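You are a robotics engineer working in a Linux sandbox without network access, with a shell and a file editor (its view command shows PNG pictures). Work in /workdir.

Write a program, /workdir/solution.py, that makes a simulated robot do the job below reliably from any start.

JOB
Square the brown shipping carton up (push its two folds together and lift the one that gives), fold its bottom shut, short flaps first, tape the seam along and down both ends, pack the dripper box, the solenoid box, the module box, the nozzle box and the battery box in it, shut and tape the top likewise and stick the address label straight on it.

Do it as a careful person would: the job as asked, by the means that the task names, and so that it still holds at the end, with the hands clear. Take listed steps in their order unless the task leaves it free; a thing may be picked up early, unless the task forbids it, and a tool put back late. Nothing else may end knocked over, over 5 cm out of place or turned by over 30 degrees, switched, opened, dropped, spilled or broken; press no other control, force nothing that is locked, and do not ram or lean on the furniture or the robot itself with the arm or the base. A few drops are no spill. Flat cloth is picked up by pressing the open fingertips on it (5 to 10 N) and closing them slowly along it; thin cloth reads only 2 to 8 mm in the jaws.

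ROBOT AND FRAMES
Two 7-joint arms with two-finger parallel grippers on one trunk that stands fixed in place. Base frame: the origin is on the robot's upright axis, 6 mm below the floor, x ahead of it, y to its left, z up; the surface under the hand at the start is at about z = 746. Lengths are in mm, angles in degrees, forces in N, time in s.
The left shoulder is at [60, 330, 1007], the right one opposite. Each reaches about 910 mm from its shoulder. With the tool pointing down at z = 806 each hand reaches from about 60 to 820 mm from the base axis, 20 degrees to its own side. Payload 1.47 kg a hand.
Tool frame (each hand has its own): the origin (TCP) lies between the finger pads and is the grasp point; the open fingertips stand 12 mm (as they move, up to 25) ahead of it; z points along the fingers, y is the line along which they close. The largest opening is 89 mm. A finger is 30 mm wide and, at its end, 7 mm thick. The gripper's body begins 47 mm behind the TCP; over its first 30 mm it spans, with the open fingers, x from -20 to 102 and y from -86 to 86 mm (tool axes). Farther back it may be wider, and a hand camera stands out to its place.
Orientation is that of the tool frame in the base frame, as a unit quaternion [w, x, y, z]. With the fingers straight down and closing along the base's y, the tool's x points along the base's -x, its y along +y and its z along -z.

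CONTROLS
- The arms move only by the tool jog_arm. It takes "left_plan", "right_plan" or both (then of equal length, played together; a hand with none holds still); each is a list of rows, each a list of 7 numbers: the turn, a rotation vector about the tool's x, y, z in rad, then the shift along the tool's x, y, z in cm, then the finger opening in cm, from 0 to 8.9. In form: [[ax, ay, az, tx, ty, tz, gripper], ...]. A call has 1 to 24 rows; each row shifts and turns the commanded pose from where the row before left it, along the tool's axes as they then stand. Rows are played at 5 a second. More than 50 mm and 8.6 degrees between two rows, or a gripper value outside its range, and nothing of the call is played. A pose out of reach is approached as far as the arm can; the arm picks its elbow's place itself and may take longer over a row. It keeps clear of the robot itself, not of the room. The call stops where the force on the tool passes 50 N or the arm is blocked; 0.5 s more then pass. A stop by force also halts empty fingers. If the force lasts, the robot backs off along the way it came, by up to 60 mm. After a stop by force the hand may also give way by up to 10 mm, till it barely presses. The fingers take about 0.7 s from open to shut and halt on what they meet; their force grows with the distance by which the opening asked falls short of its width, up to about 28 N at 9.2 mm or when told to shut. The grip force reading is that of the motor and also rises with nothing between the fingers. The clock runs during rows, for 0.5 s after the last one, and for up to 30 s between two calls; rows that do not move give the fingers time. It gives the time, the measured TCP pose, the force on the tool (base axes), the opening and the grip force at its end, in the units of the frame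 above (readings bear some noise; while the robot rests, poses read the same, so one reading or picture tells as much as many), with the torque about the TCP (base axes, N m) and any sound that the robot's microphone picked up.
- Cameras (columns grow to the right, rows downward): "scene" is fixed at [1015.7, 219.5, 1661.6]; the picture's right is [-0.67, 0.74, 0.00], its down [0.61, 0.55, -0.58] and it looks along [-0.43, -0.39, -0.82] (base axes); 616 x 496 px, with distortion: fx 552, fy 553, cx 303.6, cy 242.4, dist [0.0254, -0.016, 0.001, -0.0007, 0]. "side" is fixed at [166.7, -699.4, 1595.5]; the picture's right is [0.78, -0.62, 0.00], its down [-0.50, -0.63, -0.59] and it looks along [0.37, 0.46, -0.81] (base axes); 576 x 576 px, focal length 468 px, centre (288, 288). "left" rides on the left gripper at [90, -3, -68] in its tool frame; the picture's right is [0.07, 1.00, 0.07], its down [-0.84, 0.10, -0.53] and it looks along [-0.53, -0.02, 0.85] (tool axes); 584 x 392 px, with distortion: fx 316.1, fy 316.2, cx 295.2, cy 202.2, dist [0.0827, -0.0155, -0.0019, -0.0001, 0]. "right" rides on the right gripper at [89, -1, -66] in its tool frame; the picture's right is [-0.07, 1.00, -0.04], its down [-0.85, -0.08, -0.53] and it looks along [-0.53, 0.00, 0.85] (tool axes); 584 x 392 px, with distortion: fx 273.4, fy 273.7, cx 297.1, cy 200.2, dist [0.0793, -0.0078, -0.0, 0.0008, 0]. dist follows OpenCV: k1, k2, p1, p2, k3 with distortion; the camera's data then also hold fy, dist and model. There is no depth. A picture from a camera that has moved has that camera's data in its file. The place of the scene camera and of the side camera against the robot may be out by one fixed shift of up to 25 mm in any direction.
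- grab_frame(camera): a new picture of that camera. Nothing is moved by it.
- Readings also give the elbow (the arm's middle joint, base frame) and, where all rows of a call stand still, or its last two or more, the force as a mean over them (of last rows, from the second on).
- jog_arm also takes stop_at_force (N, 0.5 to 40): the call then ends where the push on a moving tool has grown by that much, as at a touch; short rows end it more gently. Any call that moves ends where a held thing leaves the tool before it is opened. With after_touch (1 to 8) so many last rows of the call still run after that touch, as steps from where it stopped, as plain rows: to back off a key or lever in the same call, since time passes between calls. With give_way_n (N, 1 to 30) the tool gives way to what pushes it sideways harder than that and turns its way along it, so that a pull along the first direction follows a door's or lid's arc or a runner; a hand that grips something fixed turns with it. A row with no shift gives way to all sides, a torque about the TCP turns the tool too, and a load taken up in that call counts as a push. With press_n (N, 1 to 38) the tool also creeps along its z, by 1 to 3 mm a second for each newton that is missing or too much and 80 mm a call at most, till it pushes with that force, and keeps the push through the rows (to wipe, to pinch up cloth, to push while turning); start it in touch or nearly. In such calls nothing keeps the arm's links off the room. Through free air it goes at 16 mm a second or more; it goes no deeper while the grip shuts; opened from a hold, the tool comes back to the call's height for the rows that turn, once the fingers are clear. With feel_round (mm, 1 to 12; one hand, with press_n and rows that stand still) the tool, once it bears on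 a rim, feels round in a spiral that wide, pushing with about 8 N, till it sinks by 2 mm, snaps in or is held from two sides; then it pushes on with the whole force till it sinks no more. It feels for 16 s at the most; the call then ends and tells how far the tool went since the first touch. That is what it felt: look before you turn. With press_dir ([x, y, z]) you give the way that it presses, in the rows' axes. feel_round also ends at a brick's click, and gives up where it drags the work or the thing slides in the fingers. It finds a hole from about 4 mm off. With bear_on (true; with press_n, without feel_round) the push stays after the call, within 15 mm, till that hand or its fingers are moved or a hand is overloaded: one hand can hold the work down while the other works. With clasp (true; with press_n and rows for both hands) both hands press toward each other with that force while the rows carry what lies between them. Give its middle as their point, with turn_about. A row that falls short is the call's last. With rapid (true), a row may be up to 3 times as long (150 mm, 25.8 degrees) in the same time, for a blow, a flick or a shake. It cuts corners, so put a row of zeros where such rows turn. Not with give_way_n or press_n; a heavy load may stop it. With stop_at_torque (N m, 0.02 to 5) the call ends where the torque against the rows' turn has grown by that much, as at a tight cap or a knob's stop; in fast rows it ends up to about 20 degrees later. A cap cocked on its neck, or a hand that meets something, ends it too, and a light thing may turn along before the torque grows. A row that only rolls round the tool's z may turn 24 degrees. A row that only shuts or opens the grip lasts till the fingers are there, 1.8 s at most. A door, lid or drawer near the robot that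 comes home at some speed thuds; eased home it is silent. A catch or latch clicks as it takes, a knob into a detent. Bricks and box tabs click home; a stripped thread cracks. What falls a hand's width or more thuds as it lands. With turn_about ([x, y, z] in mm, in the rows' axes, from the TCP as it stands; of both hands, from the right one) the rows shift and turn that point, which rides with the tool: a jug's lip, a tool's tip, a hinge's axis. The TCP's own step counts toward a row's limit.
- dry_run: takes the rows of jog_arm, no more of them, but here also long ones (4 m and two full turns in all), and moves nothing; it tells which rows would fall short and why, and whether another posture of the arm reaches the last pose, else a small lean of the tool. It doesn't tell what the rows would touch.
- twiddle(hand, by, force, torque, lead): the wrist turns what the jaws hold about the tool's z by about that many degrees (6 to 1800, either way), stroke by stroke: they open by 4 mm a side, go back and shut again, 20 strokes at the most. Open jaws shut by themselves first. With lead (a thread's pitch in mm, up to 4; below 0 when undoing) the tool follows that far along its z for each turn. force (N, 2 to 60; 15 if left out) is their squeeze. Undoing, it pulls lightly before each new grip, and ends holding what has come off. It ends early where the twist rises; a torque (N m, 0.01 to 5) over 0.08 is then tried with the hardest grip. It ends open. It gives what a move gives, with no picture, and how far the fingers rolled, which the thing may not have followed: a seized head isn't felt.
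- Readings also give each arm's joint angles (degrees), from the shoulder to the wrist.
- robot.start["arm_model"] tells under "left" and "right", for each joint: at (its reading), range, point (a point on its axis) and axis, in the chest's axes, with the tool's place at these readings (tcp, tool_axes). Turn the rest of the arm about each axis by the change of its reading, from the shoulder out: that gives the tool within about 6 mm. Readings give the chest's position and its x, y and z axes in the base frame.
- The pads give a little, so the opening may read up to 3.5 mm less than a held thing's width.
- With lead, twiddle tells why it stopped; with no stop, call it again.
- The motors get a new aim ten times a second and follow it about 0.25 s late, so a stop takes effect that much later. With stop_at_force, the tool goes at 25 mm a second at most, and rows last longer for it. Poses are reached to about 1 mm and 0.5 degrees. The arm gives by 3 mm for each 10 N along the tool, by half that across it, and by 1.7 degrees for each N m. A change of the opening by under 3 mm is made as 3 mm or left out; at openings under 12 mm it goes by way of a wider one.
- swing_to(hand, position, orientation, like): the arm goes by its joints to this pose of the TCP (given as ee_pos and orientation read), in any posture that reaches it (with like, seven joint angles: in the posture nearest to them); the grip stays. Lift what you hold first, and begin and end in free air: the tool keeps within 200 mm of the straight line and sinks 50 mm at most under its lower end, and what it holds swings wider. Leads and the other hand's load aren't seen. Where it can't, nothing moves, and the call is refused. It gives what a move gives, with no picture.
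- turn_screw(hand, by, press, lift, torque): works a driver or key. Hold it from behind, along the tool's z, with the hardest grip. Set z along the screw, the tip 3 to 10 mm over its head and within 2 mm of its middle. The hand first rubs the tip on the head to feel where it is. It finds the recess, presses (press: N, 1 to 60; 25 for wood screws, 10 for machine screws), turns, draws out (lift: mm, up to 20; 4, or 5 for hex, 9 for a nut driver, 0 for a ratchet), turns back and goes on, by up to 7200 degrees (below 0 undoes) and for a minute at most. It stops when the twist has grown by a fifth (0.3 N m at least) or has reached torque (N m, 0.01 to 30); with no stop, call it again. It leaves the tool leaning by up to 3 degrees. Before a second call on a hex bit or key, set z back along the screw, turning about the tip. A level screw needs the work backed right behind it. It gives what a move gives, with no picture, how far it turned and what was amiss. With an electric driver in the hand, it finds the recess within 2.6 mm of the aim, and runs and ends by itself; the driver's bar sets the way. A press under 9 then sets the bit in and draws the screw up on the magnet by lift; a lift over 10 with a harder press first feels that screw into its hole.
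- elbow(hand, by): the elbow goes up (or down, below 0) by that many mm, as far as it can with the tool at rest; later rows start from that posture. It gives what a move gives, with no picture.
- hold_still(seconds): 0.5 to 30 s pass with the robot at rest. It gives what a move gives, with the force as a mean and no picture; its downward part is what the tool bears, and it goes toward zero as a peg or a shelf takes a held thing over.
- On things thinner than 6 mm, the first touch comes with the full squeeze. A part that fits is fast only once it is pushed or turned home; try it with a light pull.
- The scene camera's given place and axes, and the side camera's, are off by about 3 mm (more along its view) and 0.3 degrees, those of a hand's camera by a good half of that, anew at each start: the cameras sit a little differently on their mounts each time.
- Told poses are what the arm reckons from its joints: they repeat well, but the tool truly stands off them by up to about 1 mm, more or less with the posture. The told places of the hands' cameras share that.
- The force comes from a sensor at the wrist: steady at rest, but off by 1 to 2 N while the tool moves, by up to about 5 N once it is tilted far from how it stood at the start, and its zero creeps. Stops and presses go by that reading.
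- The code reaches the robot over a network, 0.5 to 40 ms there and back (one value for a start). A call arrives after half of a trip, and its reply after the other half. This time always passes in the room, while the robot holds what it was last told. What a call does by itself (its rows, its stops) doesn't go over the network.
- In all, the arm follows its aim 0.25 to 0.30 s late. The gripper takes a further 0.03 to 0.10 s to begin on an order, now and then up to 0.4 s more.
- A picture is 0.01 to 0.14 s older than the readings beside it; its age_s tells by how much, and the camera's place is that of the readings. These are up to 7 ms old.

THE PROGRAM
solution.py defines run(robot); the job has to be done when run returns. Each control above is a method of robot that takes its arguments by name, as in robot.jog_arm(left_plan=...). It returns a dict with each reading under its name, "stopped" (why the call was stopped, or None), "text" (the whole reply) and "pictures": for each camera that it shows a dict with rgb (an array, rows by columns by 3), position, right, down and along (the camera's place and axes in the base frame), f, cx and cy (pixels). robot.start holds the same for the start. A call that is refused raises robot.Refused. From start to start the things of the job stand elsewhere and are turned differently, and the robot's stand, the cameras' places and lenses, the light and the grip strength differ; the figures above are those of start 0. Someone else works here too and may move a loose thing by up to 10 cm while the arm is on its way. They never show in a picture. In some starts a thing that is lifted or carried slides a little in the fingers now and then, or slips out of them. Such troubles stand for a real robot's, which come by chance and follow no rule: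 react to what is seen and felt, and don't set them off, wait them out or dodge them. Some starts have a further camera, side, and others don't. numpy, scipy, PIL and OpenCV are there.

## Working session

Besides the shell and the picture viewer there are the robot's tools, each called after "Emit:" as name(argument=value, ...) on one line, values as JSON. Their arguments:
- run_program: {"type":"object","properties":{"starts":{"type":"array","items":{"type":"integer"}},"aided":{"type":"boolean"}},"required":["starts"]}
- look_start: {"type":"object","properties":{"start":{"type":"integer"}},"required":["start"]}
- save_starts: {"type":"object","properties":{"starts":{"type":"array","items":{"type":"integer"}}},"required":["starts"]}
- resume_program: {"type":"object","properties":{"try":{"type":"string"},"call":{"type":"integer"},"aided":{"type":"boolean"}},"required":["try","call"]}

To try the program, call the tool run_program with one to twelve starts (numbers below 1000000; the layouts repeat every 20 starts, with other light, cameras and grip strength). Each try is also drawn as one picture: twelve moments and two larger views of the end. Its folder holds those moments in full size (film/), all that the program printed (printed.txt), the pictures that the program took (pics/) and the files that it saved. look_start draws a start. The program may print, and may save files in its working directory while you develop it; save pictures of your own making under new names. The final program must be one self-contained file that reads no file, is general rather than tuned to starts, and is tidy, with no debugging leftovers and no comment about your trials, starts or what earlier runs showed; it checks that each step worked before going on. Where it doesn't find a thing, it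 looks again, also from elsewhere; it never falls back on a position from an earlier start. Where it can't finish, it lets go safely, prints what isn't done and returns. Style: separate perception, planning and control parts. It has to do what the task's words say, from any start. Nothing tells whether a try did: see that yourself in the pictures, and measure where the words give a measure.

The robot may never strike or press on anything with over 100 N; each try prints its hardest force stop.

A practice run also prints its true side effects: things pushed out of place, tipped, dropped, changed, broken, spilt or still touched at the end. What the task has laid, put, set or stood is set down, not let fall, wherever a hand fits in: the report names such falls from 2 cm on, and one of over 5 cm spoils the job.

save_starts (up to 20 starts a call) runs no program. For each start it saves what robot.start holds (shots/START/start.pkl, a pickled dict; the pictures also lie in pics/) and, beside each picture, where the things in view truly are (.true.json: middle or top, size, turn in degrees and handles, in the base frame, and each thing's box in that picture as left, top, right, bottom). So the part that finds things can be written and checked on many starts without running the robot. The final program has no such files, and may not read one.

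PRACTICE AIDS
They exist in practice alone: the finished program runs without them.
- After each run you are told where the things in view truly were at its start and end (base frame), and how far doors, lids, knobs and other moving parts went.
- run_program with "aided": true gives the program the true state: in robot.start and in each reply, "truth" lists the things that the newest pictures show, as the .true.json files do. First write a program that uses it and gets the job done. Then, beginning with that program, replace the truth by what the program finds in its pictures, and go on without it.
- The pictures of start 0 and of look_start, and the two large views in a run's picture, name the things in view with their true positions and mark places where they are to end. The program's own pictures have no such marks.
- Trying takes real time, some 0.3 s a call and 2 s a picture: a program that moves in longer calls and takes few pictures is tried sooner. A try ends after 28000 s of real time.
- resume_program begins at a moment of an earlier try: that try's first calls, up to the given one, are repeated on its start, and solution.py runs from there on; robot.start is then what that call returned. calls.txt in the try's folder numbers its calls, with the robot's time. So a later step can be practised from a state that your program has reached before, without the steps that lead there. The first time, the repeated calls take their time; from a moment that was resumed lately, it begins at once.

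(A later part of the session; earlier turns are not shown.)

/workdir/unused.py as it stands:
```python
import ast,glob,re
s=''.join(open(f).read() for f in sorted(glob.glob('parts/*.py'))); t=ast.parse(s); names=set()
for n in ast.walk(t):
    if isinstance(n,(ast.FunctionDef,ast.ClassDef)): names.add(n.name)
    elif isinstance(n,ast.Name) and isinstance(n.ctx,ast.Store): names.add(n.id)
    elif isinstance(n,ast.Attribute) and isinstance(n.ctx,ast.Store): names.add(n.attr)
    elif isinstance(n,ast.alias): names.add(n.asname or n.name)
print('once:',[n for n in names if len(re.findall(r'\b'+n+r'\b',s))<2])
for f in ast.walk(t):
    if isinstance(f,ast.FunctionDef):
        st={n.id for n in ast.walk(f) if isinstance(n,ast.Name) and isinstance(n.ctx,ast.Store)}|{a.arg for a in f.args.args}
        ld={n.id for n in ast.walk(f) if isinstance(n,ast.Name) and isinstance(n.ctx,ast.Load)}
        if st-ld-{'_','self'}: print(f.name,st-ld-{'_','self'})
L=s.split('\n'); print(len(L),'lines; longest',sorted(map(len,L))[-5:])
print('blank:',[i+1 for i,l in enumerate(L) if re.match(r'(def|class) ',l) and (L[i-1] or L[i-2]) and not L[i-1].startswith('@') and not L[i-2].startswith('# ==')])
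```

Emit:
run_program(starts=[310,301,330,350], aided=true)

```text
start 310: the program ran to its end; ended at 176 s after 66 calls; force stops 0; side effects: none; picture: runs/083_start310/film.png
truly, at the start (base frame, mm): brown shipping carton middle [565.0, -74.0, 747.0], turned -46.0 degrees; dripper box middle [529.0, 202.0, 764.0], turned -148.0 degrees; brown shipping carton inside top [537.0, -102.0, 838.0], turned -46.0 degrees; solenoid box middle [431.0, 136.0, 765.0], turned -68.0 degrees; module box middle [447.0, 363.0, 761.0], turned -95.0 degrees; nozzle box middle [448.0, 236.0, 759.0], turned -56.0 degrees; battery box middle [602.0, 315.0, 755.0], turned 112.0 degrees; address label middle [686.0, 202.0, 820.0], turned -100.0 degrees; brown shipping carton left bottom flap middle [488.0, -120.0, 754.0], turned to 0.0 degrees (shut 90.0, open 0.0); brown shipping carton front bottom flap middle [499.0, -138.0, 747.0], turned to 0.0 degrees (shut 90.0, open 0.0); brown shipping carton left wall middle [551.0, -60.0, 754.0], turned to 2.0 degrees (shut 90.0, open 0.0); brown shipping carton back bottom flap middle [625.0, -267.0, 757.0], turned to 0.0 degrees (shut 90.0, open 0.0); brown shipping carton back wall middle [690.0, -203.0, 757.0], turned to 178.0 degrees (shut 90.0, open 0.0); brown shipping carton left top flap middle [614.0, 1.0, 754.0], turned to 0.0 degrees (shut 90.0, open 0.0); brown shipping carton front top flap middle [631.0, -10.0, 747.0], turned to 0.0 degrees (shut 90.0, open 0.0); brown shipping carton back top flap middle [756.0, -140.0, 757.0], turned to 0.0 degrees (shut 90.0, open 0.0)
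truly, at the end (base frame, mm): brown shipping carton middle [561.0, -222.0, 747.0], turned -84.0 degrees; dripper box middle [529.0, 202.0, 764.0], turned -148.0 degrees; brown shipping carton inside top [522.0, -226.0, 838.0], turned -84.0 degrees; solenoid box middle [431.0, 136.0, 765.0], turned -68.0 degrees; module box middle [447.0, 363.0, 761.0], turned -95.0 degrees; nozzle box middle [448.0, 236.0, 759.0], turned -56.0 degrees; battery box middle [602.0, 315.0, 755.0], turned 112.0 degrees; address label middle [686.0, 202.0, 820.0], turned -100.0 degrees; brown shipping carton back wall middle [560.0, -207.0, 930.0], turned to 85.3 degrees (shut 90.0, open 0.0); brown shipping carton right wall middle [572.0, -326.0, 839.0], turned to 94.7 degrees (shut 90.0, open 0.0); brown shipping carton back top flap middle [651.0, -198.0, 930.0], turned to 0.1 degrees (shut 90.0, open 0.0); brown shipping carton right top flap middle [659.0, -317.0, 838.0], turned to 0.1 degrees (shut 90.0, open 0.0); brown shipping carton back bottom flap middle [469.0, -216.0, 929.0], turned to 0.5 degrees (shut 90.0, open 0.0); brown shipping carton right bottom flap middle [485.0, -335.0, 838.0], turned to -0.0 degrees (shut 90.0, open 0.0); brown shipping carton left wall middle [550.0, -103.0, 838.0], turned to 94.7 degrees (shut 90.0, open 0.0); brown shipping carton front top flap middle [652.0, -213.0, 748.0], turned to 1.1 degrees (shut 90.0, open 0.0)
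truly, parts that move: brown shipping carton left bottom flap turns from 90 (shut) to 0 (open) degrees: 0 at the start, 0 to 0 on the way, -0 at the end; brown shipping carton front bottom flap turns from 90 (shut) to 0 (open) degrees: 0 at the start, 0 to 1.1 on the way, 1.1 at the end; brown shipping carton left wall turns from 90 (shut) to 0 (open) degrees: 2 at the start, 2 to 135 on the way, 94.7 at the end; brown shipping carton back bottom flap turns from 90 (shut) to 0 (open) degrees: 0 at the start, 0 to 0.5 on the way, 0.5 at the end; brown shipping carton back wall turns from 90 (shut) to 0 (open) degrees: 178 at the start, 45 to 178 on the way, 85.3 at the end; brown shipping carton left top flap turns from 90 (shut) to 0 (open) degrees: 0 at the start, 0 to 0.3 on the way, 0.2 at the end; brown shipping carton front top flap turns from 90 (shut) to 0 (open) degrees: 0 at the start, 0 to 1.1 on the way, 1.1 at the end; brown shipping carton back top flap turns from 90 (shut) to 0 (open) degrees: 0 at the start, 0 to 0.1 on the way, 0.1 at the end
#23 surv; #66 squa; #66 end, real 218s cpu 60s

start 301: the program ran to its end; ended at 136 s after 53 calls; force stops 0; side effects: none; picture: runs/083_start301/film.png
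truly, at the start (base frame, mm): brown shipping carton middle [401.0, -197.0, 737.0], turned -103.0 degrees; dripper box middle [300.0, -6.0, 754.0], turned 99.0 degrees; brown shipping carton inside top [363.0, -188.0, 829.0], turned -103.0 degrees; solenoid box middle [373.0, -3.0, 756.0], turned 80.0 degrees; module box middle [399.0, 205.0, 751.0], turned 153.0 degrees; nozzle box middle [310.0, 227.0, 749.0], turned -1.0 degrees; battery box middle [580.0, -64.0, 746.0], turned 138.0 degrees; address label middle [575.0, 93.0, 810.0], turned -90.0 degrees; label feeder middle [601.0, 94.0, 773.0], turned -90.0 degrees; brown shipping carton left wall middle [406.0, -177.0, 744.0], turned to 2.0 degrees (shut 90.0, open 0.0); brown shipping carton back wall middle [361.0, -372.0, 747.0], turned to 178.0 degrees (shut 90.0, open 0.0); brown shipping carton left bottom flap middle [320.0, -157.0, 744.0], turned to 0.0 degrees (shut 90.0, open 0.0); brown shipping carton left top flap middle [491.0, -197.0, 744.0], turned to 0.0 degrees (shut 90.0, open 0.0); brown shipping carton front bottom flap middle [312.0, -176.0, 737.0], turned to 0.0 degrees (shut 90.0, open 0.0); brown shipping carton front top flap middle [490.0, -217.0, 737.0], turned to 0.0 degrees (shut 90.0, open 0.0); brown shipping carton back bottom flap middle [272.0, -351.0, 747.0], turned to 0.0 degrees (shut 90.0, open 0.0)
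truly, at the end (base frame, mm): brown shipping carton middle [451.0, -352.0, 737.0], turned -101.0 degrees; dripper box middle [300.0, -6.0, 754.0], turned 99.0 degrees; brown shipping carton inside top [412.0, -345.0, 829.0], turned -101.0 degrees; solenoid box middle [373.0, -3.0, 756.0], turned 80.0 degrees; module box middle [399.0, 205.0, 751.0], turned 153.0 degrees; nozzle box middle [310.0, 227.0, 749.0], turned -1.0 degrees; battery box middle [580.0, -64.0, 746.0], turned 138.0 degrees; address label middle [575.0, 93.0, 810.0], turned -90.0 degrees; brown shipping carton back wall middle [454.0, -338.0, 920.0], turned to 85.2 degrees (shut 90.0, open 0.0); brown shipping carton right wall middle [431.0, -455.0, 829.0], turned to 94.8 degrees (shut 90.0, open 0.0); brown shipping carton back top flap middle [543.0, -355.0, 920.0], turned to 0.1 degrees (shut 90.0, open 0.0); brown shipping carton right top flap middle [517.0, -472.0, 828.0], turned to 0.1 degrees (shut 90.0, open 0.0); brown shipping carton back bottom flap middle [364.0, -320.0, 920.0], turned to 0.0 degrees (shut 90.0, open 0.0); brown shipping carton right bottom flap middle [345.0, -438.0, 828.0], turned to 0.0 degrees (shut 90.0, open 0.0); red tape gun middle [454.0, -586.0, 764.0], turned -35.0 degrees; brown shipping carton front top flap middle [541.0, -370.0, 737.0], turned to 0.5 degrees (shut 90.0, open 0.0)
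truly, parts that move: brown shipping carton left wall turns from 90 (shut) to 0 (open) degrees: 2 at the start, 2 to 135 on the way, 94.8 at the end; brown shipping carton back wall turns from 90 (shut) to 0 (open) degrees: 178 at the start, 45 to 178 on the way, 85.2 at the end; brown shipping carton left bottom flap turns from 90 (shut) to 0 (open) degrees: 0 at the start, 0 to 0 on the way, -0 at the end; brown shipping carton left top flap turns from 90 (shut) to 0 (open) degrees: 0 at the start, 0 to 0 on the way, -0 at the end; brown shipping carton front bottom flap turns from 90 (shut) to 0 (open) degrees: 0 at the start, 0 to 0 on the way, 0 at the end; brown shipping carton front top flap turns from 90 (shut) to 0 (open) degrees: 0 at the start, 0 to 0.5 on the way, 0.5 at the end; brown shipping carton back bottom flap turns from 90 (shut) to 0 (open) degrees: 0 at the start, 0 to 0 on the way, 0 at the end; brown shipping carton right top flap turns from 90 (shut) to 0 (open) degrees: -0 at the start, -0 to 0.1 on the way, 0.1 at the end
#20 surv; #53 squa; #53 end, real 164s cpu 34s

start 330: the program ran to its end; ended at 137 s after 59 calls; force stops 0; side effects: none; picture: runs/083_start330/film.png
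truly, at the start (base frame, mm): brown shipping carton middle [565.0, -74.0, 747.0], turned -46.0 degrees; dripper box middle [529.0, 202.0, 764.0], turned -148.0 degrees; brown shipping carton inside top [537.0, -102.0, 838.0], turned -46.0 degrees; solenoid box middle [431.0, 136.0, 765.0], turned -68.0 degrees; module box middle [447.0, 363.0, 761.0], turned -95.0 degrees; nozzle box middle [448.0, 236.0, 759.0], turned -56.0 degrees; battery box middle [602.0, 315.0, 755.0], turned 112.0 degrees; address label middle [686.0, 202.0, 820.0], turned -100.0 degrees; brown shipping carton left bottom flap middle [488.0, -120.0, 754.0], turned to 0.0 degrees (shut 90.0, open 0.0); brown shipping carton front bottom flap middle [499.0, -138.0, 747.0], turned to 0.0 degrees (shut 90.0, open 0.0); brown shipping carton left wall middle [551.0, -60.0, 754.0], turned to 2.0 degrees (shut 90.0, open 0.0); brown shipping carton back bottom flap middle [625.0, -267.0, 757.0], turned to 0.0 degrees (shut 90.0, open 0.0); label feeder middle [712.0, 197.0, 782.0], turned -100.0 degrees; brown shipping carton right bottom flap middle [641.0, -279.0, 750.0], turned to -0.0 degrees (shut 90.0, open 0.0); brown shipping carton left top flap middle [614.0, 1.0, 754.0], turned to 0.0 degrees (shut 90.0, open 0.0); brown shipping carton back wall middle [690.0, -203.0, 757.0], turned to 178.0 degrees (shut 90.0, open 0.0)
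truly, at the end (base frame, mm): brown shipping carton middle [559.0, -240.0, 747.0], turned -85.0 degrees; dripper box middle [529.0, 202.0, 764.0], turned -148.0 degrees; brown shipping carton inside top [519.0, -243.0, 838.0], turned -85.0 degrees; solenoid box middle [431.0, 136.0, 765.0], turned -68.0 degrees; module box middle [447.0, 363.0, 761.0], turned -95.0 degrees; nozzle box middle [448.0, 236.0, 759.0], turned -56.0 degrees; battery box middle [602.0, 315.0, 755.0], turned 112.0 degrees; address label middle [686.0, 202.0, 820.0], turned -100.0 degrees; brown shipping carton back wall middle [557.0, -225.0, 930.0], turned to 85.3 degrees (shut 90.0, open 0.0); brown shipping carton right wall middle [568.0, -344.0, 839.0], turned to 94.7 degrees (shut 90.0, open 0.0); brown shipping carton back top flap middle [648.0, -217.0, 930.0], turned to 0.2 degrees (shut 90.0, open 0.0); brown shipping carton back bottom flap middle [466.0, -233.0, 929.0], turned to 0.5 degrees (shut 90.0, open 0.0); brown shipping carton right top flap middle [655.0, -336.0, 838.0], turned to 0.2 degrees (shut 90.0, open 0.0); brown shipping carton right bottom flap middle [481.0, -351.0, 838.0], turned to -0.0 degrees (shut 90.0, open 0.0); brown shipping carton left wall middle [548.0, -121.0, 838.0], turned to 94.7 degrees (shut 90.0, open 0.0); brown shipping carton front top flap middle [650.0, -232.0, 748.0], turned to 1.1 degrees (shut 90.0, open 0.0)
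truly, parts that move: brown shipping carton left bottom flap turns from 90 (shut) to 0 (open) degrees: 0 at the start, 0 to 0 on the way, -0 at the end; brown shipping carton front bottom flap turns from 90 (shut) to 0 (open) degrees: 0 at the start, 0 to 1.1 on the way, 1.1 at the end; brown shipping carton left wall turns from 90 (shut) to 0 (open) degrees: 2 at the start, 2 to 135 on the way, 94.7 at the end; brown shipping carton back bottom flap turns from 90 (shut) to 0 (open) degrees: 0 at the start, 0 to 0.5 on the way, 0.5 at the end; brown shipping carton right bottom flap turns from 90 (shut) to 0 (open) degrees: -0 at the start, -0.1 to -0 on the way, -0 at the end; brown shipping carton left top flap turns from 90 (shut) to 0 (open) degrees: 0 at the start, 0 to 0.3 on the way, 0.2 at the end; brown shipping carton back wall turns from 90 (shut) to 0 (open) degrees: 178 at the start, 45 to 178 on the way, 85.3 at the end; brown shipping carton front top flap turns from 90 (shut) to 0 (open) degrees: 0 at the start, 0 to 1.1 on the way, 1.1 at the end
#14 surv; #59 squa; #59 end, real 168s cpu 25s

start 350: the program ran to its end; ended at 131 s after 53 calls; force stops 0; side effects: none; picture: runs/083_start350/film.png
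truly, at the start (base frame, mm): brown shipping carton middle [565.0, -74.0, 747.0], turned -46.0 degrees; dripper box middle [530.0, 202.0, 764.0], turned -148.0 degrees; brown shipping carton inside top [537.0, -102.0, 838.0], turned -46.0 degrees; solenoid box middle [431.0, 136.0, 765.0], turned -68.0 degrees; module box middle [447.0, 363.0, 761.0], turned -95.0 degrees; nozzle box middle [449.0, 236.0, 759.0], turned -56.0 degrees; battery box middle [602.0, 315.0, 755.0], turned 112.0 degrees; address label middle [686.0, 202.0, 820.0], turned -100.0 degrees; brown shipping carton left bottom flap middle [488.0, -121.0, 754.0], turned to 0.0 degrees (shut 90.0, open 0.0); brown shipping carton front bottom flap middle [499.0, -138.0, 747.0], turned to 0.0 degrees (shut 90.0, open 0.0); brown shipping carton left wall middle [551.0, -60.0, 754.0], turned to 2.0 degrees (shut 90.0, open 0.0); brown shipping carton left top flap middle [614.0, 1.0, 754.0], turned to 0.0 degrees (shut 90.0, open 0.0); brown shipping carton front top flap middle [631.0, -11.0, 747.0], turned to 0.0 degrees (shut 90.0, open 0.0); brown shipping carton back bottom flap middle [624.0, -267.0, 757.0], turned to 0.0 degrees (shut 90.0, open 0.0); label feeder middle [712.0, 197.0, 782.0], turned -100.0 degrees; brown shipping carton back wall middle [690.0, -204.0, 757.0], turned to 178.0 degrees (shut 90.0, open 0.0)
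truly, at the end (base frame, mm): brown shipping carton middle [561.0, -224.0, 747.0], turned -85.0 degrees; dripper box middle [530.0, 202.0, 764.0], turned -148.0 degrees; brown shipping carton inside top [521.0, -228.0, 838.0], turned -85.0 degrees; solenoid box middle [431.0, 136.0, 765.0], turned -68.0 degrees; module box middle [447.0, 363.0, 761.0], turned -95.0 degrees; nozzle box middle [449.0, 236.0, 759.0], turned -56.0 degrees; battery box middle [602.0, 315.0, 755.0], turned 112.0 degrees; address label middle [686.0, 202.0, 820.0], turned -100.0 degrees; brown shipping carton back wall middle [559.0, -209.0, 930.0], turned to 85.3 degrees (shut 90.0, open 0.0); brown shipping carton right wall middle [570.0, -328.0, 839.0], turned to 94.7 degrees (shut 90.0, open 0.0); brown shipping carton back top flap middle [650.0, -201.0, 930.0], turned to 0.1 degrees (shut 90.0, open 0.0); brown shipping carton back bottom flap middle [468.0, -217.0, 929.0], turned to 0.5 degrees (shut 90.0, open 0.0); brown shipping carton right top flap middle [657.0, -320.0, 838.0], turned to 0.1 degrees (shut 90.0, open 0.0); brown shipping carton right bottom flap middle [483.0, -336.0, 838.0], turned to -0.0 degrees (shut 90.0, open 0.0); brown shipping carton left wall middle [550.0, -105.0, 838.0], turned to 94.7 degrees (shut 90.0, open 0.0); brown shipping carton front top flap middle [652.0, -216.0, 748.0], turned to 1.1 degrees (shut 90.0, open 0.0)
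truly, parts that move: brown shipping carton left bottom flap turns from 90 (shut) to 0 (open) degrees: 0 at the start, 0 to 0 on the way, -0 at the end; brown shipping carton front bottom flap turns from 90 (shut) to 0 (open) degrees: 0 at the start, 0 to 0.5 on the way, 0.5 at the end; brown shipping carton left wall turns from 90 (shut) to 0 (open) degrees: 2 at the start, 2 to 135 on the way, 94.7 at the end; brown shipping carton left top flap turns from 90 (shut) to 0 (open) degrees: 0 at the start, 0 to 0.3 on the way, 0.2 at the end; brown shipping carton front top flap turns from 90 (shut) to 0 (open) degrees: 0 at the start, 0 to 1.1 on the way, 1.1 at the end; brown shipping carton back bottom flap turns from 90 (shut) to 0 (open) degrees: 0 at the start, 0 to 0.5 on the way, 0.5 at the end; brown shipping carton back wall turns from 90 (shut) to 0 (open) degrees: 178 at the start, 45 to 178 on the way, 85.3 at the end; brown shipping carton right bottom flap turns from 90 (shut) to 0 (open) degrees: -0 at the start, -0.1 to -0 on the way, -0 at the end
#14 surv; #53 squa; #53 end, real 158s cpu 25s
```

```bash
cd /workdir; W=150 ./tr 083_310 0 24; ls runs/083_start310/pics | head -30
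```

```text
#1 pic left
#2 pic right
#3 t3 picture._approach | r [ 351.1 85.6 1123.8] F[ 0.3 -0.3 2.3] w88.7 
#4 pic right
#5 t9 picture._approach | r [ 479.2 -569.7 1112.7] F[0.3 0.3 1.1] w88.7 
#6 pic right
#7 t11 picture._approach | r [ 466.6 -259.3 1113.4] F[0.7 0.2 1.3] w88.7 
#8 pic right
#9 t13 picture._approach | l [ 411.9 98.4 1109. ] F[ 0.1 0.6 -0.3] w88.7 
#10 pic left
#11 t14 picture._approach | l [ 472.1 249.7 1113.5] F[ 0.1 0.9 -0.4] w88.7 
#12 pic left
#13 t26 feel_level._approach | l [451.1 79.6 883.8] F[ 0. -0.1 0.1] w0.0 
#14 t28 feel_level.move | l [450.7 79.2 799.6] F[ 0. -0.1 0.2] w0.0 
#15 t32 feel_level.move | l [450.3 79. 769.4] F[-0.3 -0.2 0.1] w0.0 {'stopped': 'touch'}
#16 t33 feel_level.shift | l [449.5 80. 888.9] F[-0.5 0. 0. ] w0.0 
#17 t44 picture._approach | l [ 407.4 289.5 1112.5] F[ 0.5 0.2 -0.6] w88.7 
#18 t45 picture._approach | l [ 407.3 289.9 1112.2] F[ 0.1 0.8 -0.4] w88.7 
#19 pic left
#20 t56 picture._approach | r [ 411.4 -128.7 1114. ] F[0.1 0.3 1.7] w88.7 
#21 pic right
#22 t68 picture._approach | r [ 541.5 -389.7 1106. ] F[ 0.9 0.9 -0.1] w88.7 
#23 pic right
#24 t83 picture._approach | r [ 627.2 -192.8 1083.6] F[0.5 0.2 0.8] w88.7 
000_left.json
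000_left.png
000_right.json
000_right.png
000_scene.json
000_scene.png
000_side.json
000_side.png
001_left.json
001_left.png
002_right.json
002_right.png
004_right.json
004_right.png
007_right.json
007_right.png
009_right.json
009_right.png
011_left.json
011_left.png
014_left.json
014_left.png
024_left.json
024_left.png
027_right.json
027_right.png
030_right.json
030_right.png
034_right.json
034_right.png
```

```bash
cd /workdir && cat parts/10_geometry.py
```

```text
"""Erect, pack, tape and label a shipping carton with two arms.

The file has five parts: geometry, perception, planning, control and the job itself.
Lengths are in mm, angles in degrees and forces in N, all in the robot's base frame.
"""
import contextlib
import copy
import itertools
import math
import re
from collections import namedtuple
from functools import lru_cache, partial

import cv2
import numpy as np
from scipy import ndimage, optimize
from scipy.spatial import distance
from scipy.spatial.transform import Rotation

# ======================================================================================
# GEOMETRY
# ======================================================================================

LEFT, RIGHT = "left", "right"
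OTHER = {LEFT: RIGHT, RIGHT: LEFT}
OUTWARD = {LEFT: -1, RIGHT: 1}
X, Y, Z = np.eye(3)
WIDE = 89.0

Pose = namedtuple("Pose", "p R g")
Pose.__doc__ = "Place of the TCP, axes of the tool (columns) and finger opening."


class Failed(Exception):
    """A step of the job cannot be done or did not work."""


def score_of(pair):
    return pair[0]


def vec(*values):
    return np.array(values, float)


def norm(v):
    return float(np.linalg.norm(v))


def unit(v):
    return np.asarray(v, float) / norm(v)


def sind(angle):
    return math.sin(math.radians(angle))


def cosd(angle):
    return math.cos(math.radians(angle))


def heading(yaw):
    return vec(cosd(yaw), sind(yaw), 0)


def yaw_of(v):
    return math.degrees(math.atan2(v[1], v[0]))


def wrap(angle, period=360.0):
    return (angle + period / 2) % period - period / 2


def at_height(p, z):
    return vec(p[0], p[1], z)


def rot(axis, angle):
    return Rotation.from_rotvec(unit(axis) * math.radians(angle)).as_matrix()


def frame(z, x):
    """Axes with the given z and with x as near to the given one as can be."""
    z = unit(z)
    x = unit(x - z * np.dot(x, z))
    return np.column_stack([x, np.cross(z, x), z])


def angle_between(Ra, Rb):
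    return math.degrees(Rotation.from_matrix(Ra.T @ Rb).magnitude())


def shifted(pose, by):
    return pose._replace(p=pose.p + by)


def opened(pose, opening):
    return pose._replace(g=opening)


def turned(pose, R, about):
    return Pose(about + R @ (pose.p - about), R @ pose.R, pose.g)


def tip_reach(opening):
    """How far the fingertips stand ahead of the TCP; they swing on 55 mm links."""
    return math.sqrt(55.0 ** 2 - (opening / 2 - 9.5) ** 2) - 29.6


def tip_pose(point, R, opening=0.0, x=0.0, y=0.0):
    """The pose that brings the spot (x, y) of the plane of the fingertips to a point."""
    return Pose(point - R @ vec(x, y, tip_reach(opening)), R, opening)


def touching(point, normal, R, opening=0.0):
    """The pose in which the fingertips touch a plane, their middle right over a point of it."""
    proud = np.abs(normal @ R[:, :2]) @ vec(15, opening / 2 + 7)
    return tip_pose(point + normal * proud, R, opening)


def densify(starts, paths, step, turn):
    """Cut the paths of one or two hands into equally many rows that are short enough."""
    rows = {hand: [] for hand in paths}
    last = dict(starts)
    for i in range(max(map(len, paths.values()))):
        goal = {hand: path[min(i, len(path) - 1)] for hand, path in paths.items()}
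        count = max(1, *(math.ceil(max(norm(goal[h].p - last[h].p) / step,
                                       angle_between(last[h].R, goal[h].R) / turn) - 1e-6) for h in paths))
        for hand in paths:
            a, b = last[hand], goal[hand]
            twist = Rotation.from_matrix(a.R.T @ b.R).as_rotvec()
            for t in np.arange(1, count + 1) / count:
                rows[hand].append(Pose(a.p + (b.p - a.p) * t, a.R @ Rotation.from_rotvec(twist * t).as_matrix(), b.g))
        last = goal
    return rows


class Block(namedtuple("Block", "centre R half")):
    """A cuboid: its middle, its axes (columns) and half of its size along each."""

    def distance(self, points):
        beyond = np.abs((points - self.centre) @ self.R) - self.half
        return np.linalg.norm(np.maximum(beyond, 0), axis=-1) + np.minimum(beyond.max(-1), 0)

    def corners(self):
        return self.outward(np.array(list(itertools.product((-1, 1), repeat=3))) * self.half)

    def points(self, pitch):
        ticks = [np.linspace(-h, h, 1 + math.ceil(2 * h / pitch)) for h in self.half]
        return self.outward(np.array(list(itertools.product(*ticks))))

    @property
    def yaw(self):
        return yaw_of(self.R[:, 0])

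    def at(self, x, y, z):
        return self.centre + self.R @ vec(x, y, z)

    def outward(self, points):
        """Points of the block's own frame in the frame that it is given in."""
        return self.centre + points @ self.R.T

    def relative_to(self, pose):
        return Block(pose.R.T @ (self.centre - pose.p), pose.R.T @ self.R, self.half)

    def carried_by(self, pose):
        return Block(pose.p + pose.R @ self.centre, pose.R @ self.R, self.half)

    def carrier(self, centre, R, opening=0.0):
        """For a block given in the tool's frame, the pose that brings it to a place."""
        return Pose(centre - R @ self.R.T @ self.centre, R @ self.R.T, opening)


def spanning(x, y, z, origin=np.zeros(3), R=np.eye(3)):
    """The block that covers three ranges of a frame."""
    ranges = np.array([x, y, z], float)
    return Block(origin + R @ ranges.mean(1), R, np.abs(ranges[:, 1] - ranges[:, 0]) / 2)


def hand_blocks(opening):
    """The gripper in the tool's frame: tips, fingers, links, knuckles, then body, plug, camera and wrist."""
    tip, inner, outer = tip_reach(opening), opening / 2, 52 + 0.38 * opening
    steps = ((inner + 7, (tip - 9, tip)), (inner + 13, (-47, tip - 9)), (inner + 21, (-47, tip - 42)),
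             (inner + 32, (-55, tip - 50)), (outer, (-80, -33 - opening * .2)))
    jaws = [spanning((-15, 15), (side * inner, side * y), z) for y, z in steps for side in (-1, 1)]
    return jaws + [spanning((-23, 23), (-51, 51), (-155, -47)), spanning((-57, 37), (-20, 20), (-119, -83)),
                   spanning((73, 110), (-13, 13), (-100, -66)), spanning((-38, 38), (-38, 38), (-295, -119))]


# The carton's frame lies in the middle of its four walls: x along the seam, from left to right, z up.
END, SIDE, LID = 112.0, 92.0, 48.0
FLAP, SHORT_HINGE, LONG_HINGE = 90.0, 42.0, 46.0
LYING, STANDING, UPRIGHT = 93.0, 137.0, 49.0
FLAT_HALF, TAPE = vec(201, 137, 6), 24.0

# The tape gun's frame, as it lies: x along the handle toward the roller, z down.
# In the fingers it may droop about GUN_PIVOT, till the hand leans by GUN_REST against it.
GUN_HALF, GUN_GRIP, GUN_ROLL, GUN_ROLLER = vec(154, 63, 29), vec(-58, 16.5, 0), vec(38, -9, 0), vec(143, 52, 0)
GUN_HOIST, GUN_PIVOT, GUN_REST = vec(-105, 16.5, 0), vec(-40, 16.5, 18), 46.5
GUN_AXLE = 58       # height of the roll's axle when the gun stands on edge

# The label's x runs from its free end toward the back of the feeder.
LABEL_HALF, FEEDER_HALF, LABEL_BEND = vec(57, 45.5, 0.2), vec(59, 60, 37.5), 38.0

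BOX_SIZES = {"dripper": vec(80, 50, 40), "solenoid": vec(75, 44, 44), "module": vec(70, 45, 34),
             "nozzle": vec(65, 42, 30), "battery": vec(60, 54, 22)}


def placed(point, z, yaw, half):
    return Block(at_height(point, z), rot(Z, yaw), half)


def carton_at(point, z, yaw):
    return placed(point, z, yaw, vec(END, SIDE, LID))


def gun_blocks(gun):
    """The handle, the roll and the nose."""
    return [spanning(x, y, (-29, 29), gun.centre, gun.R)
            for x, y in (((-154, -16), (3, 30)), ((-17, 93), (-39, 45)), ((8, 68), (-64, 45)), ((93, 156), (0, 65)))]


def drooped(gun, along, across, droop):
    R = gun.R @ rot(Y, -droop)
    return Block(gun.at(*(GUN_PIVOT + (along, across, 0))) - R @ GUN_PIVOT, R, GUN_HALF)


def label_blocks(label):
    """The label with a rim around it, and the space under it, which is not to be reached from above."""
    return [Block(label.at(0, 0, -FEEDER_HALF[2]), label.R, at_height(LABEL_HALF + 5, FEEDER_HALF[2]))]


def feeder_under(label):
    return Block(label.at(25.5, 0, -FEEDER_HALF[2]), label.R, FEEDER_HALF)
```

```bash
cd /workdir && cat parts/22_things.py parts/24_carton.py
```

```text
COLOURS = {"dripper": (-0.45, 0.42), "solenoid": (0.68, 0.12), "module": (-0.45, 0.02), "nozzle": (-0.28, -0.40),
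           "battery": (0.14, 0.9), "tape": (0.42, 0.66), "scarlet": (1.05, 0.35), "grey": (0.0, 0.0)}


def wood_tone(view):
    warm = view.tones[(view.free > 0) & (view.tones[..., 1:].sum(-1) > 0.2)]
    return np.median(warm, 0) if len(warm) > 500 else vec(4.7, 0.16, 0.26)


def colour_masks(view):
    """For each of the known colours, and for wood or board, the pixels that are nearest to it."""
    if view.masks is None:
        wood = wood_tone(view)
        cast = np.clip(wood[1:] - (0.15, 0.24), -0.12, 0.12) / 2
        palette = {**{name: cast + colour for name, colour in COLOURS.items()}, "wood": wood[1:]}
        nearest = np.argmin([np.square(view.tones[..., 1:] - colour.astype(np.float32)).sum(-1) for colour in palette.values()], 0)
        view.masks = {name: nearest == i for i, name in enumerate(palette)}
        view.masks["red"] = view.masks["solenoid"] = view.masks["solenoid"] | view.masks["scarlet"]
        view.masks["orange"] = view.masks["tape"] | view.masks["battery"]
        view.masks["white"] = view.masks["grey"] & (view.tones[..., 0] > wood[0] + 0.15)
        view.masks["dark"] = view.masks["grey"] & (view.tones[..., 0] < wood[0] - 0.15)
    return view.masks


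def blobs(view, mask, z, least_area):
    """The middles of a mask's patches on a level, with their areas there."""
    mask = cv2.morphologyEx((mask * view.free).astype(np.uint8), cv2.MORPH_OPEN, np.ones((3, 3)))
    _, _, stats, middles = cv2.connectedComponentsWithStats(mask)
    if len(middles) < 2:
        return []
    points = view.on_level(middles[1:], z)
    areas = stats[1:, cv2.CC_STAT_AREA] * (view.depth(points) / view.K[0, 0]) ** 2
    return [(area, point) for area, point in zip(areas, points)
            if area > least_area and 0 < view.depth(point) < 900 and point[0] > 150]


def seeds(views, masks, z, least_area, apart, most):
    """A few separate places where the masks have large patches."""
    found = []
    for _, point in sorted((blob for pair in zip(views, masks) for blob in blobs(*pair, z, least_area)), key=lambda b: -b[0]):
        if all(norm(point - other) > apart for other in found):
            found.append(point)
    return found[:most]


class Outlines:
    """Tells how much weight of some pictures lies within the outlines of convex shapes."""

    def __init__(self, views, weights):
        self.views = views
        self.sums = [np.pad(np.cumsum(weight * view.free, 1, dtype=np.float32), ((1, 1), (0, 0)))
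                     for view, weight in zip(views, weights)]

    def weight(self, points, about):
        """The weight within the outline of some points, per square mm at the distance of `about`."""
        total = 0.0
        for view, sums in zip(self.views, self.sums):
            if view.depth(about) > 60:
                hull = cv2.convexHull(view.project(points).astype(np.float32))[:, 0]
                sides = np.roll(hull, -1, 0) - hull
                pixels = hull + sides * np.linspace(1 / 64, 63 / 64, 32)[:, None, None] + (-0.5, 1)
                running = ndimage.map_coordinates(sums, pixels.T[::-1], order=1, mode="nearest").mean(1)
                total += running @ sides[:, 1] * (view.depth(about) / view.K[0, 0]) ** 2
        return total


def climb(score, starts, steps, keep=2):
    """The best score near the most promising starts, and the parameters that give it."""
    results = []
    for start in sorted(starts, key=score)[-keep:]:
        simplex = np.vstack([np.zeros(len(steps)), np.eye(len(steps))])
        result = optimize.minimize(lambda x: -score(start + x * steps), simplex[0], method="Nelder-Mead",
                                   options={"initial_simplex": simplex, "xatol": 0.02, "fatol": np.inf, "maxfev": 250})
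        results.append((-result.fun, start + result.x * steps))
    return max(results, key=score_of)


def share(views, name, points):
    """The largest part of some points that one of the views shows in a colour."""
    return max(np.mean(view.sees(points) * view.sample(points, colour_masks(view)[name].astype(np.float32))) for view in views)


def box_outlines(views, name):
    return Outlines(views, [1.15 * masks[name] - 0.85 * masks["wood"] + 0.3 * masks["white"] - 0.15 for masks in map(colour_masks, views)])


def find_box(views, name, level, elsewhere=()):
    """A box that lies on any of its faces, outside some blocks; None if it is not to be seen."""
    found = []
    for seed in seeds(views, [colour_masks(view)[name] for view in views], level + 25, 500, 50, 5):
        if any(block.distance(seed) < 0 for block in elsewhere):
            continue
        seeing = [view for view in views if view.sees(seed[None])[0]] or views
        outlines = box_outlines(seeing, name)
        for order, odds in (((0, 1, 2), 1.0), ((0, 2, 1), 0.93), ((1, 2, 0), 0.93)):
            def box(x):
                half = BOX_SIZES[name][list(order)] * np.clip(x[3], 0.88, 1.12) / 2
                return placed(x, level + half[2], x[2], half)
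            score, best = climb(lambda x: outlines.weight(box(x).corners(), seed),
                                [vec(*seed[:2], yaw, 1) for yaw in range(0, 180, 15)], vec(6, 6, 8, 0.05))
            if share(seeing, name, box(best).points(8)) > 0.3:
                found.append((odds * score / len(seeing), box(best)))
    return max(found, key=score_of, default=(0, None))[1]


def box_lies_at(view, name, box, others):
    """Whether a picture from between the fingers shows a box where it was seen before, as far as other things let it be seen."""
    sight = np.linspace(view.position, box.points(20), 20)
    view.cover(block for block in others if block.distance(sight).min() < 0)
    outlines, start = box_outlines([view], name), vec(*box.centre[:2], box.yaw)
    score, best = climb(lambda x: outlines.weight(placed(x, box.centre[2], x[2], box.half).corners(), box.centre) - 3 * norm(x - start),
                        [start], vec(6, 6, 8))
    return view.sees(box.points(10)).mean() < 0.15 or score > 0 and norm((best - start)[:2]) < 10


def circle(radius):
    return radius * np.array([heading(angle) for angle in range(0, 360, 15)])


# Parts of the tape gun by colour and outline, and the ways that it can rest: its attitude,
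# the height of the roll's axle, and the parts that tell.
GUN_HUB = "red", GUN_ROLL + circle(38) - 26 * Z
GUN_HUB_BACK = "red", GUN_ROLL + circle(38)[14:23] + 24 * Z
GUN_TAPE = "orange", np.vstack([GUN_ROLL + circle(55) + side * TAPE * Z for side in (-1, 1)])
GUN_PLATE = "grey", np.array([(-41, -21, 28), (64, -21, 28), (143, 52, 28), (-41, 35, 28)])
GUN_HANDLE, GUN_NECK, GUN_BUTT = (("red", spanning(x, (6.5, 26.5), (-14, 14)).corners())
                                  for x in ((-150, -24), (-95, -24), (-150, -45)))
GUN_RESTS = {"flat": (rot(X, 180), GUN_HALF[2], (GUN_HUB, GUN_HANDLE)),
             "upside down": (np.eye(3), GUN_HALF[2], (GUN_BUTT, GUN_PLATE, GUN_HUB_BACK)),
             "on edge": (rot(Y, -12) @ rot(X, -90), GUN_AXLE, (GUN_TAPE, GUN_HANDLE))}


def colour_outlines(views, name):
    return Outlines(views, [2.0 * colour_masks(view)[name] - 1 for view in views])


def gun_offset(view, gun):
    """How far the gun between the fingers has shifted along and across its handle, and how much it droops."""
    view.uncover()
    red = colour_outlines([view], "red")
    score, best = climb(lambda x: sum(red.weight(drooped(gun, *x).outward(part), gun.centre) for _, part in (GUN_HUB, GUN_NECK)),
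                        [vec(along, 0, droop) for along in range(-30, 31, 10) for droop in range(-8, 45, 4)], vec(3, 1, 2))
    return best if score > 1500 else np.full(3, np.inf)


def find_gun(views, level, rest="flat"):
    """The tape gun as it rests in a given way. For one on edge, which edge is left open."""
    attitude, height, parts = GUN_RESTS[rest]
    outlines = {colour: colour_outlines(views, colour) for colour, _ in parts}
    main_colour, middle = parts[0][0], parts[0][1].mean(0)
    z = level + height + attitude[2] @ (middle - GUN_ROLL)

    def gun_of(x):
        R = rot(Z, x[2]) @ attitude
        return Block(at_height(x, z) - R @ middle, R, GUN_HALF)

    found = []
    for seed in seeds(views, [colour_masks(view)[main_colour] for view in views], z, 1300, 50, 4):
        score, best = climb(lambda x: sum(outlines[colour].weight(gun_of(x).outward(part), seed) for colour, part in parts),
                            [vec(*seed[:2], yaw) for yaw in range(0, 360, 6)], vec(5, 5, 3))
        gun = gun_of(best)
        if all(share(views, colour, gun.outward(np.linspace(part.mean(0), part, 6)[1:5])) > 0.6 for colour, part in parts):
            found.append((score, gun))
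    return max(found, key=score_of, default=(0, None))[1]


def over_bench(view, bench):
    """The pixels that look onto the bench, or onto something that stands on it."""
    mask = np.zeros(view.free.shape, np.uint8)
    points = Block(bench.at(0, 0, bench.half[2]), bench.R, (bench.half - 12) * (1, 1, 0)).points(20)
    cv2.fillConvexPoly(mask, cv2.convexHull(view.project(points[view.depth(points) > 100]).astype(np.int32)), 1)
    return mask > 0


def white_outlines(views):
    masks = [colour_masks(view)["white"].astype(np.uint8) for view in views]
    return Outlines(views, [2.0 * cv2.morphologyEx(mask, cv2.MORPH_CLOSE, np.ones((5, 5))) - 1 for mask in masks])


def label_lies_at(view, place):
    """Whether the label lies near a place and in line with it."""
    white, start = white_outlines([view]), vec(*place.centre[:2], place.yaw)
    score, best = climb(lambda x: white.weight(placed(x, place.centre[2], x[2], LABEL_HALF).corners(), place.centre),
                        [start], vec(6, 6, 5))
    return score > 2000 and (np.abs(best - start) < (20, 20, 7)).all()


def find_label(views, bench):
    """The white label on its dark feeder."""
    z = bench.at(0, 0, bench.half[2])[2] + 2 * FEEDER_HALF[2] + 0.4
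    masks, zones = [colour_masks(view) for view in views], [over_bench(view, bench) for view in views]
    white = white_outlines(views)
    dark = Outlines(views, [(2.0 * mask["dark"] - 1) * zone for mask, zone in zip(masks, zones)])
    found = []
    for seed in seeds(views, [mask["dark"] & zone for mask, zone in zip(masks, zones)], z, 1500, 80, 4):
        def score(x):
            label = placed(x, z, x[2], LABEL_HALF)
            feeder, hidden = feeder_under(label), Block(label.at(12, 0, 0), label.R, LABEL_HALF - 12 * X)
            return (white.weight(label.corners(), seed)
                    + 0.3 * (dark.weight(feeder.corners(), seed) - dark.weight(hidden.corners(), seed)))

        middles = [point for point in seeds(views, [mask["white"] for mask in masks], z, 2000, 25, 30) if norm(point - seed) < 110]
        if middles:
            value, best = climb(score, [vec(*point[:2], yaw) for point in middles for yaw in range(0, 360, 20)], vec(6, 6, 6), 3)
            label = placed(best, z, best[2], LABEL_HALF)
            rim = Block(label.at(72, 0, 0), label.R, vec(5, 45, 0))
            if share(views, "white", label.points(6)) > 0.35 and share(views, "dark", rim.points(5)) > 0.4:
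                found.append((value, label))
    return max(found, key=score_of, default=(0, None))[1]


def find_leaflet(views, bench):
    """The leaflet's stand, as a block behind the sheet that leans on it."""
    level, half = bench.at(0, 0, bench.half[2])[2], vec(60, 210, 148)
    zones = [over_bench(view, bench) for view in views]
    masks = [colour_masks(view)["grey"] & ~colour_masks(view)["dark"] & zone for view, zone in zip(views, zones)]
    outlines = Outlines(views, [(2.0 * mask - 1) * zone for mask, zone in zip(masks, zones)])

    def sheet(x, thickness):
        return spanning((0, thickness), (-half[1], half[1]), (0, 2 * half[2]), at_height(x, level), rot(Z, x[2]) @ rot(Y, 27))

    found = []
    for seed in seeds(views, masks, level, 15000, 120, 3):
        starts = [vec(*point[:2], yaw) for yaw in range(-40, 41, 10)
                  for point in level_grid(seed, yaw, (-170, -110, -50), (-120, -60, 0, 60, 120)).reshape(-1, 3)]
        found.append(climb(lambda x: outlines.weight(sheet(x, 0).points(150), bench.centre), starts, vec(25, 25, 5)))
    score, best = max(found, key=score_of, default=(0, None))
    return sheet(best, 2 * half[0]) if score > 0 else None


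def pieces(*corners, length=45):
    """A line through some points, cut into short segments."""
    segments = []
    for a, b in zip(corners, corners[1:]):
        points = np.linspace(a, b, 1 + max(1, round(norm(np.subtract(b, a)) / length)))
        segments += zip(points, points[1:])
    return segments


class Edges:
    """Tells how well straight segments lie on edges of a picture."""

    def __init__(self, view, blur):
        self.view = view
        tones = cv2.GaussianBlur(view.tones * np.float32((1, 2.5, 2)), (0, 0), blur) * math.hypot(blur, 1)
        self.slopes = [slope * view.free[..., None] for slope in np.gradient(tones, axis=(1, 0))]

    def contrast(self, segments):
        """From 0 to 1 for each segment, given by its two ends."""
        ends = self.view.project(segments)
        start, span = ends[..., 0, :], ends[..., 1, :] - ends[..., 0, :]
        pixels = start[..., None, :] + span[..., None, :] * np.linspace(0.06, 0.94, 8)[:, None]
        dx, dy = (sample_pixels(slope, pixels).mean(-2) for slope in self.slopes)
        step = np.linalg.norm(dx * span[..., 1:] - dy * span[..., :1], axis=-1) / (np.linalg.norm(span, axis=-1) + 3)
        return step / (step + 0.025)


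def moved(segments, places):
    """Segments of a thing's own frame, for each of its places (x, y, z, yaw)."""
    places = np.atleast_2d(places)
    turns = Rotation.from_rotvec(np.radians(places[:, 3:]) * Z).as_matrix()
    return np.einsum("nij,skj->nski", turns, np.asarray(segments, float)) + places[:, None, None, :3]


def slot_candidates(views, z):
    """Places and headings of two dark slots in line, as between the flaps of the flat carton."""
    pitch, found = 2.0, []
    grid = level_grid(vec(500, -150, z), 0, *[np.arange(-520, 520, pitch)] * 2)
    darkness, count = 0, 1e-3
    for view in views:
        thin = cv2.morphologyEx(view.tones[..., 0], cv2.MORPH_BLACKHAT, np.ones((11, 11)))
        board = cv2.blur(colour_masks(view)["wood"].astype(np.float32), (21, 21)) > 0.7
        seen = view.sees(grid)
        darkness = darkness + cv2.dilate(view.sample(grid, np.clip(thin - 0.15, 0, 0.4) * board), np.ones((3, 3))) * seen
        count = count + seen
    darkness, middle = (darkness / count).astype(np.float32), (len(grid) - 1) / 2
    for angle in range(0, 180, 2):
        turn = cv2.getRotationMatrix2D((middle, middle), angle, 1)
        line = cv2.blur(cv2.warpAffine(darkness, turn, darkness.shape, flags=cv2.WARP_INVERSE_MAP), (1, int(80 / pitch)))
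        gap = int(FLAP / pitch)
        pair = np.sqrt(np.abs(np.roll(line, gap, 0) * np.roll(line, -gap, 0))) - line
        _, score, _, spot = cv2.minMaxLoc(pair)
        column, row = turn @ (*spot, 1)
        found.append((score, vec(*(grid[0, 0] + pitch * vec(row, column, 0)), angle + 90)))
    return [place for score, place in sorted(found, key=lambda pair: -pair[0])[:3] if score > 0.06]


def find_flat_carton(views, level):
    """The flat carton. Its slots lie nearer to the fold of the short wall, which tells left from right."""
    left, right, wide = 1 - 2 * SIDE, 2 * END - 5, FLAT_HALF[1]
    outline = pieces((0, wide, 0), (right, wide, -2), (right, -wide, -2), (0, -wide, 0),
                     (left, -wide, -6), (left, wide, -6), (0, wide, 0))
    slots = [segment for x in (-2, 2) for side in (-1, 1) for segment in pieces((x, side * 47, 0), (x, side * 131, 0))]
    places = [place + (0, 0, 0, turn) for place in slot_candidates(views, level + 13) for turn in (0, 180)]
    for blur in (2.0, 0.7):
        edges = [Edges(view, blur) for view in views]
        rated = [climb(lambda x: sum(edge.contrast(moved(outline + slots, np.insert(x, 2, level + 13))).sum() for edge in edges),
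                       [np.delete(place, 2)], vec(3, 3, 1)) for place in places]
        places = [np.insert(x, 2, level + 13) for _, x in sorted(rated, key=lambda pair: -pair[0])]
    if not places:
        return None
    *slot, yaw = places[0]
    return placed(slot + heading(yaw) * (left + right) / 2, level + FLAT_HALF[2], wrap(yaw), FLAT_HALF)


def rectangle(x, y, z):
    return pieces((x, y, z), (-x, y, z), (-x, -y, z), (x, -y, z), (x, y, z))


MOUTH = {"mouth away": 1, "mouth near": -1}     # the carton on its side, with one end taped


def carton_edges(state, skew):
    """The edges that the erect carton shows from above, in its own frame. The lying tube is seen from its left."""
    if state == "tube":
        segments = (rectangle(END - 2, STANDING, SIDE)
                    + pieces((-END, 133, SIDE), (-END, 133, -SIDE), (-END, -133, -SIDE), (-END, -133, SIDE)))
    elif state in MOUTH:
        segments = rectangle(END - 2, SIDE, SIDE) + MOUTH[state] * (STANDING - SIDE) * Y
    elif state == "open":
        segments = 2 * rectangle(END, SIDE, STANDING - 3) + rectangle(END - 4, SIDE - 4, STANDING - 3)
    else:
        segments = rectangle(END, SIDE, LID - 3)
        for y in (-1.3, 1.3) if state == "shut" else (-TAPE, TAPE):
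            segments += pieces((-100, y, LID), (100, y, LID))
    segments = np.array(segments, float)
    segments[..., 0] += sind(skew) * segments[..., 2 if state == "tube" else 1]
    return segments


def shows_hollow(view, segments):
    """Whether the highest of some edges ring a hollow, whose walls differ in shade, rather than a plain face."""
    rim = segments[segments[:, :, 2].min(1) > segments[..., 2].max() - 1, 0]
    points = np.vstack([rim + (rim.mean(0) - rim) * share for share in np.linspace(0.15, 0.9, 6)])
    shades = view.sample(points, cv2.blur(view.tones[..., 0], (5, 5)))[view.sees(points)]
    return len(shades) > 0 and np.ptp(np.percentile(shades, (15, 85))) > 0.18


def fit_carton(view, state, guess, reach, turn):
    """How well the erect carton fits at best around a guess; with that place, and the angle by which its walls are askew."""
    coarse, fine, z = Edges(view, 2.2), Edges(view, 0.8), guess.centre[2]

    def segments(x):
        return moved(carton_edges(state, x[3]), (x[0], x[1], z, x[2]))[0]

    shifts = np.arange(-reach, reach + 1, 6)
    places = np.array(list(itertools.product(shifts, shifts, [0], [0]))) + (*guess.centre, guess.yaw)
    starts = []
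    for angle in range(-turn, turn + 1, 4):
        score = coarse.contrast(moved(carton_edges(state, 0), places + (0, 0, 0, angle))).sum(1)
        starts.append(vec(*places[score.argmax(), :2], guess.yaw + angle, 0))
    if state == "tube":
        starts += [start + (*heading(start[2])[:2] * -SIDE * sind(skew), 0, skew) for start in starts for skew in (-8, 8, 16, 24)]
    for edges in (coarse, fine):
        starts = [climb(lambda x: edges.contrast(segments(x)).sum(), starts, vec(3, 3, 1.5, 2), 3)[1]]
    x, y, yaw, skew = best = starts[0]
    seen = view.sees(segments(best)).all(1)
    likely = seen.mean() > 0.55 and (state != "open" or shows_hollow(view, segments(best)))
    return fine.contrast(segments(best))[seen].mean() if likely else 0, (carton_at((x, y), z, yaw), skew)


def find_carton(view, states, guess):
    """The erect carton and its skew, near a guess or else up to a hand's length off it."""
    found = []
    for reach, turn in ((24, 8), (126, 32)):
        found += [fit_carton(view, state, guess, reach, turn) for state in states]
        quality, result = max(found, key=score_of)
        if quality > 0.72:
            break
    return result if quality > 0.6 else None


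def shows_tape(view, line, across):
    """Whether all that is seen of a line is more orange than the board to both sides of it."""
    rows = np.array([np.linspace(*line, 50) + across * side * 2 * TAPE for side in (-1, 0, 1)])
    before, tape, behind = view.sample(rows, cv2.blur(view.tones[..., 1:].sum(-1), (5, 5)))
    return np.sum((tape < np.minimum(before, behind) + 0.15) & view.sees(rows).all(0)) < 2
```

```bash
cd /workdir && cat parts/*.py > solution.py && python3 -m py_compile solution.py && python3 unused.py; cp solution.py final_v2.py
```

```text
once: []
2530 lines; longest [136, 136, 139, 139, 145]
blank: []
```

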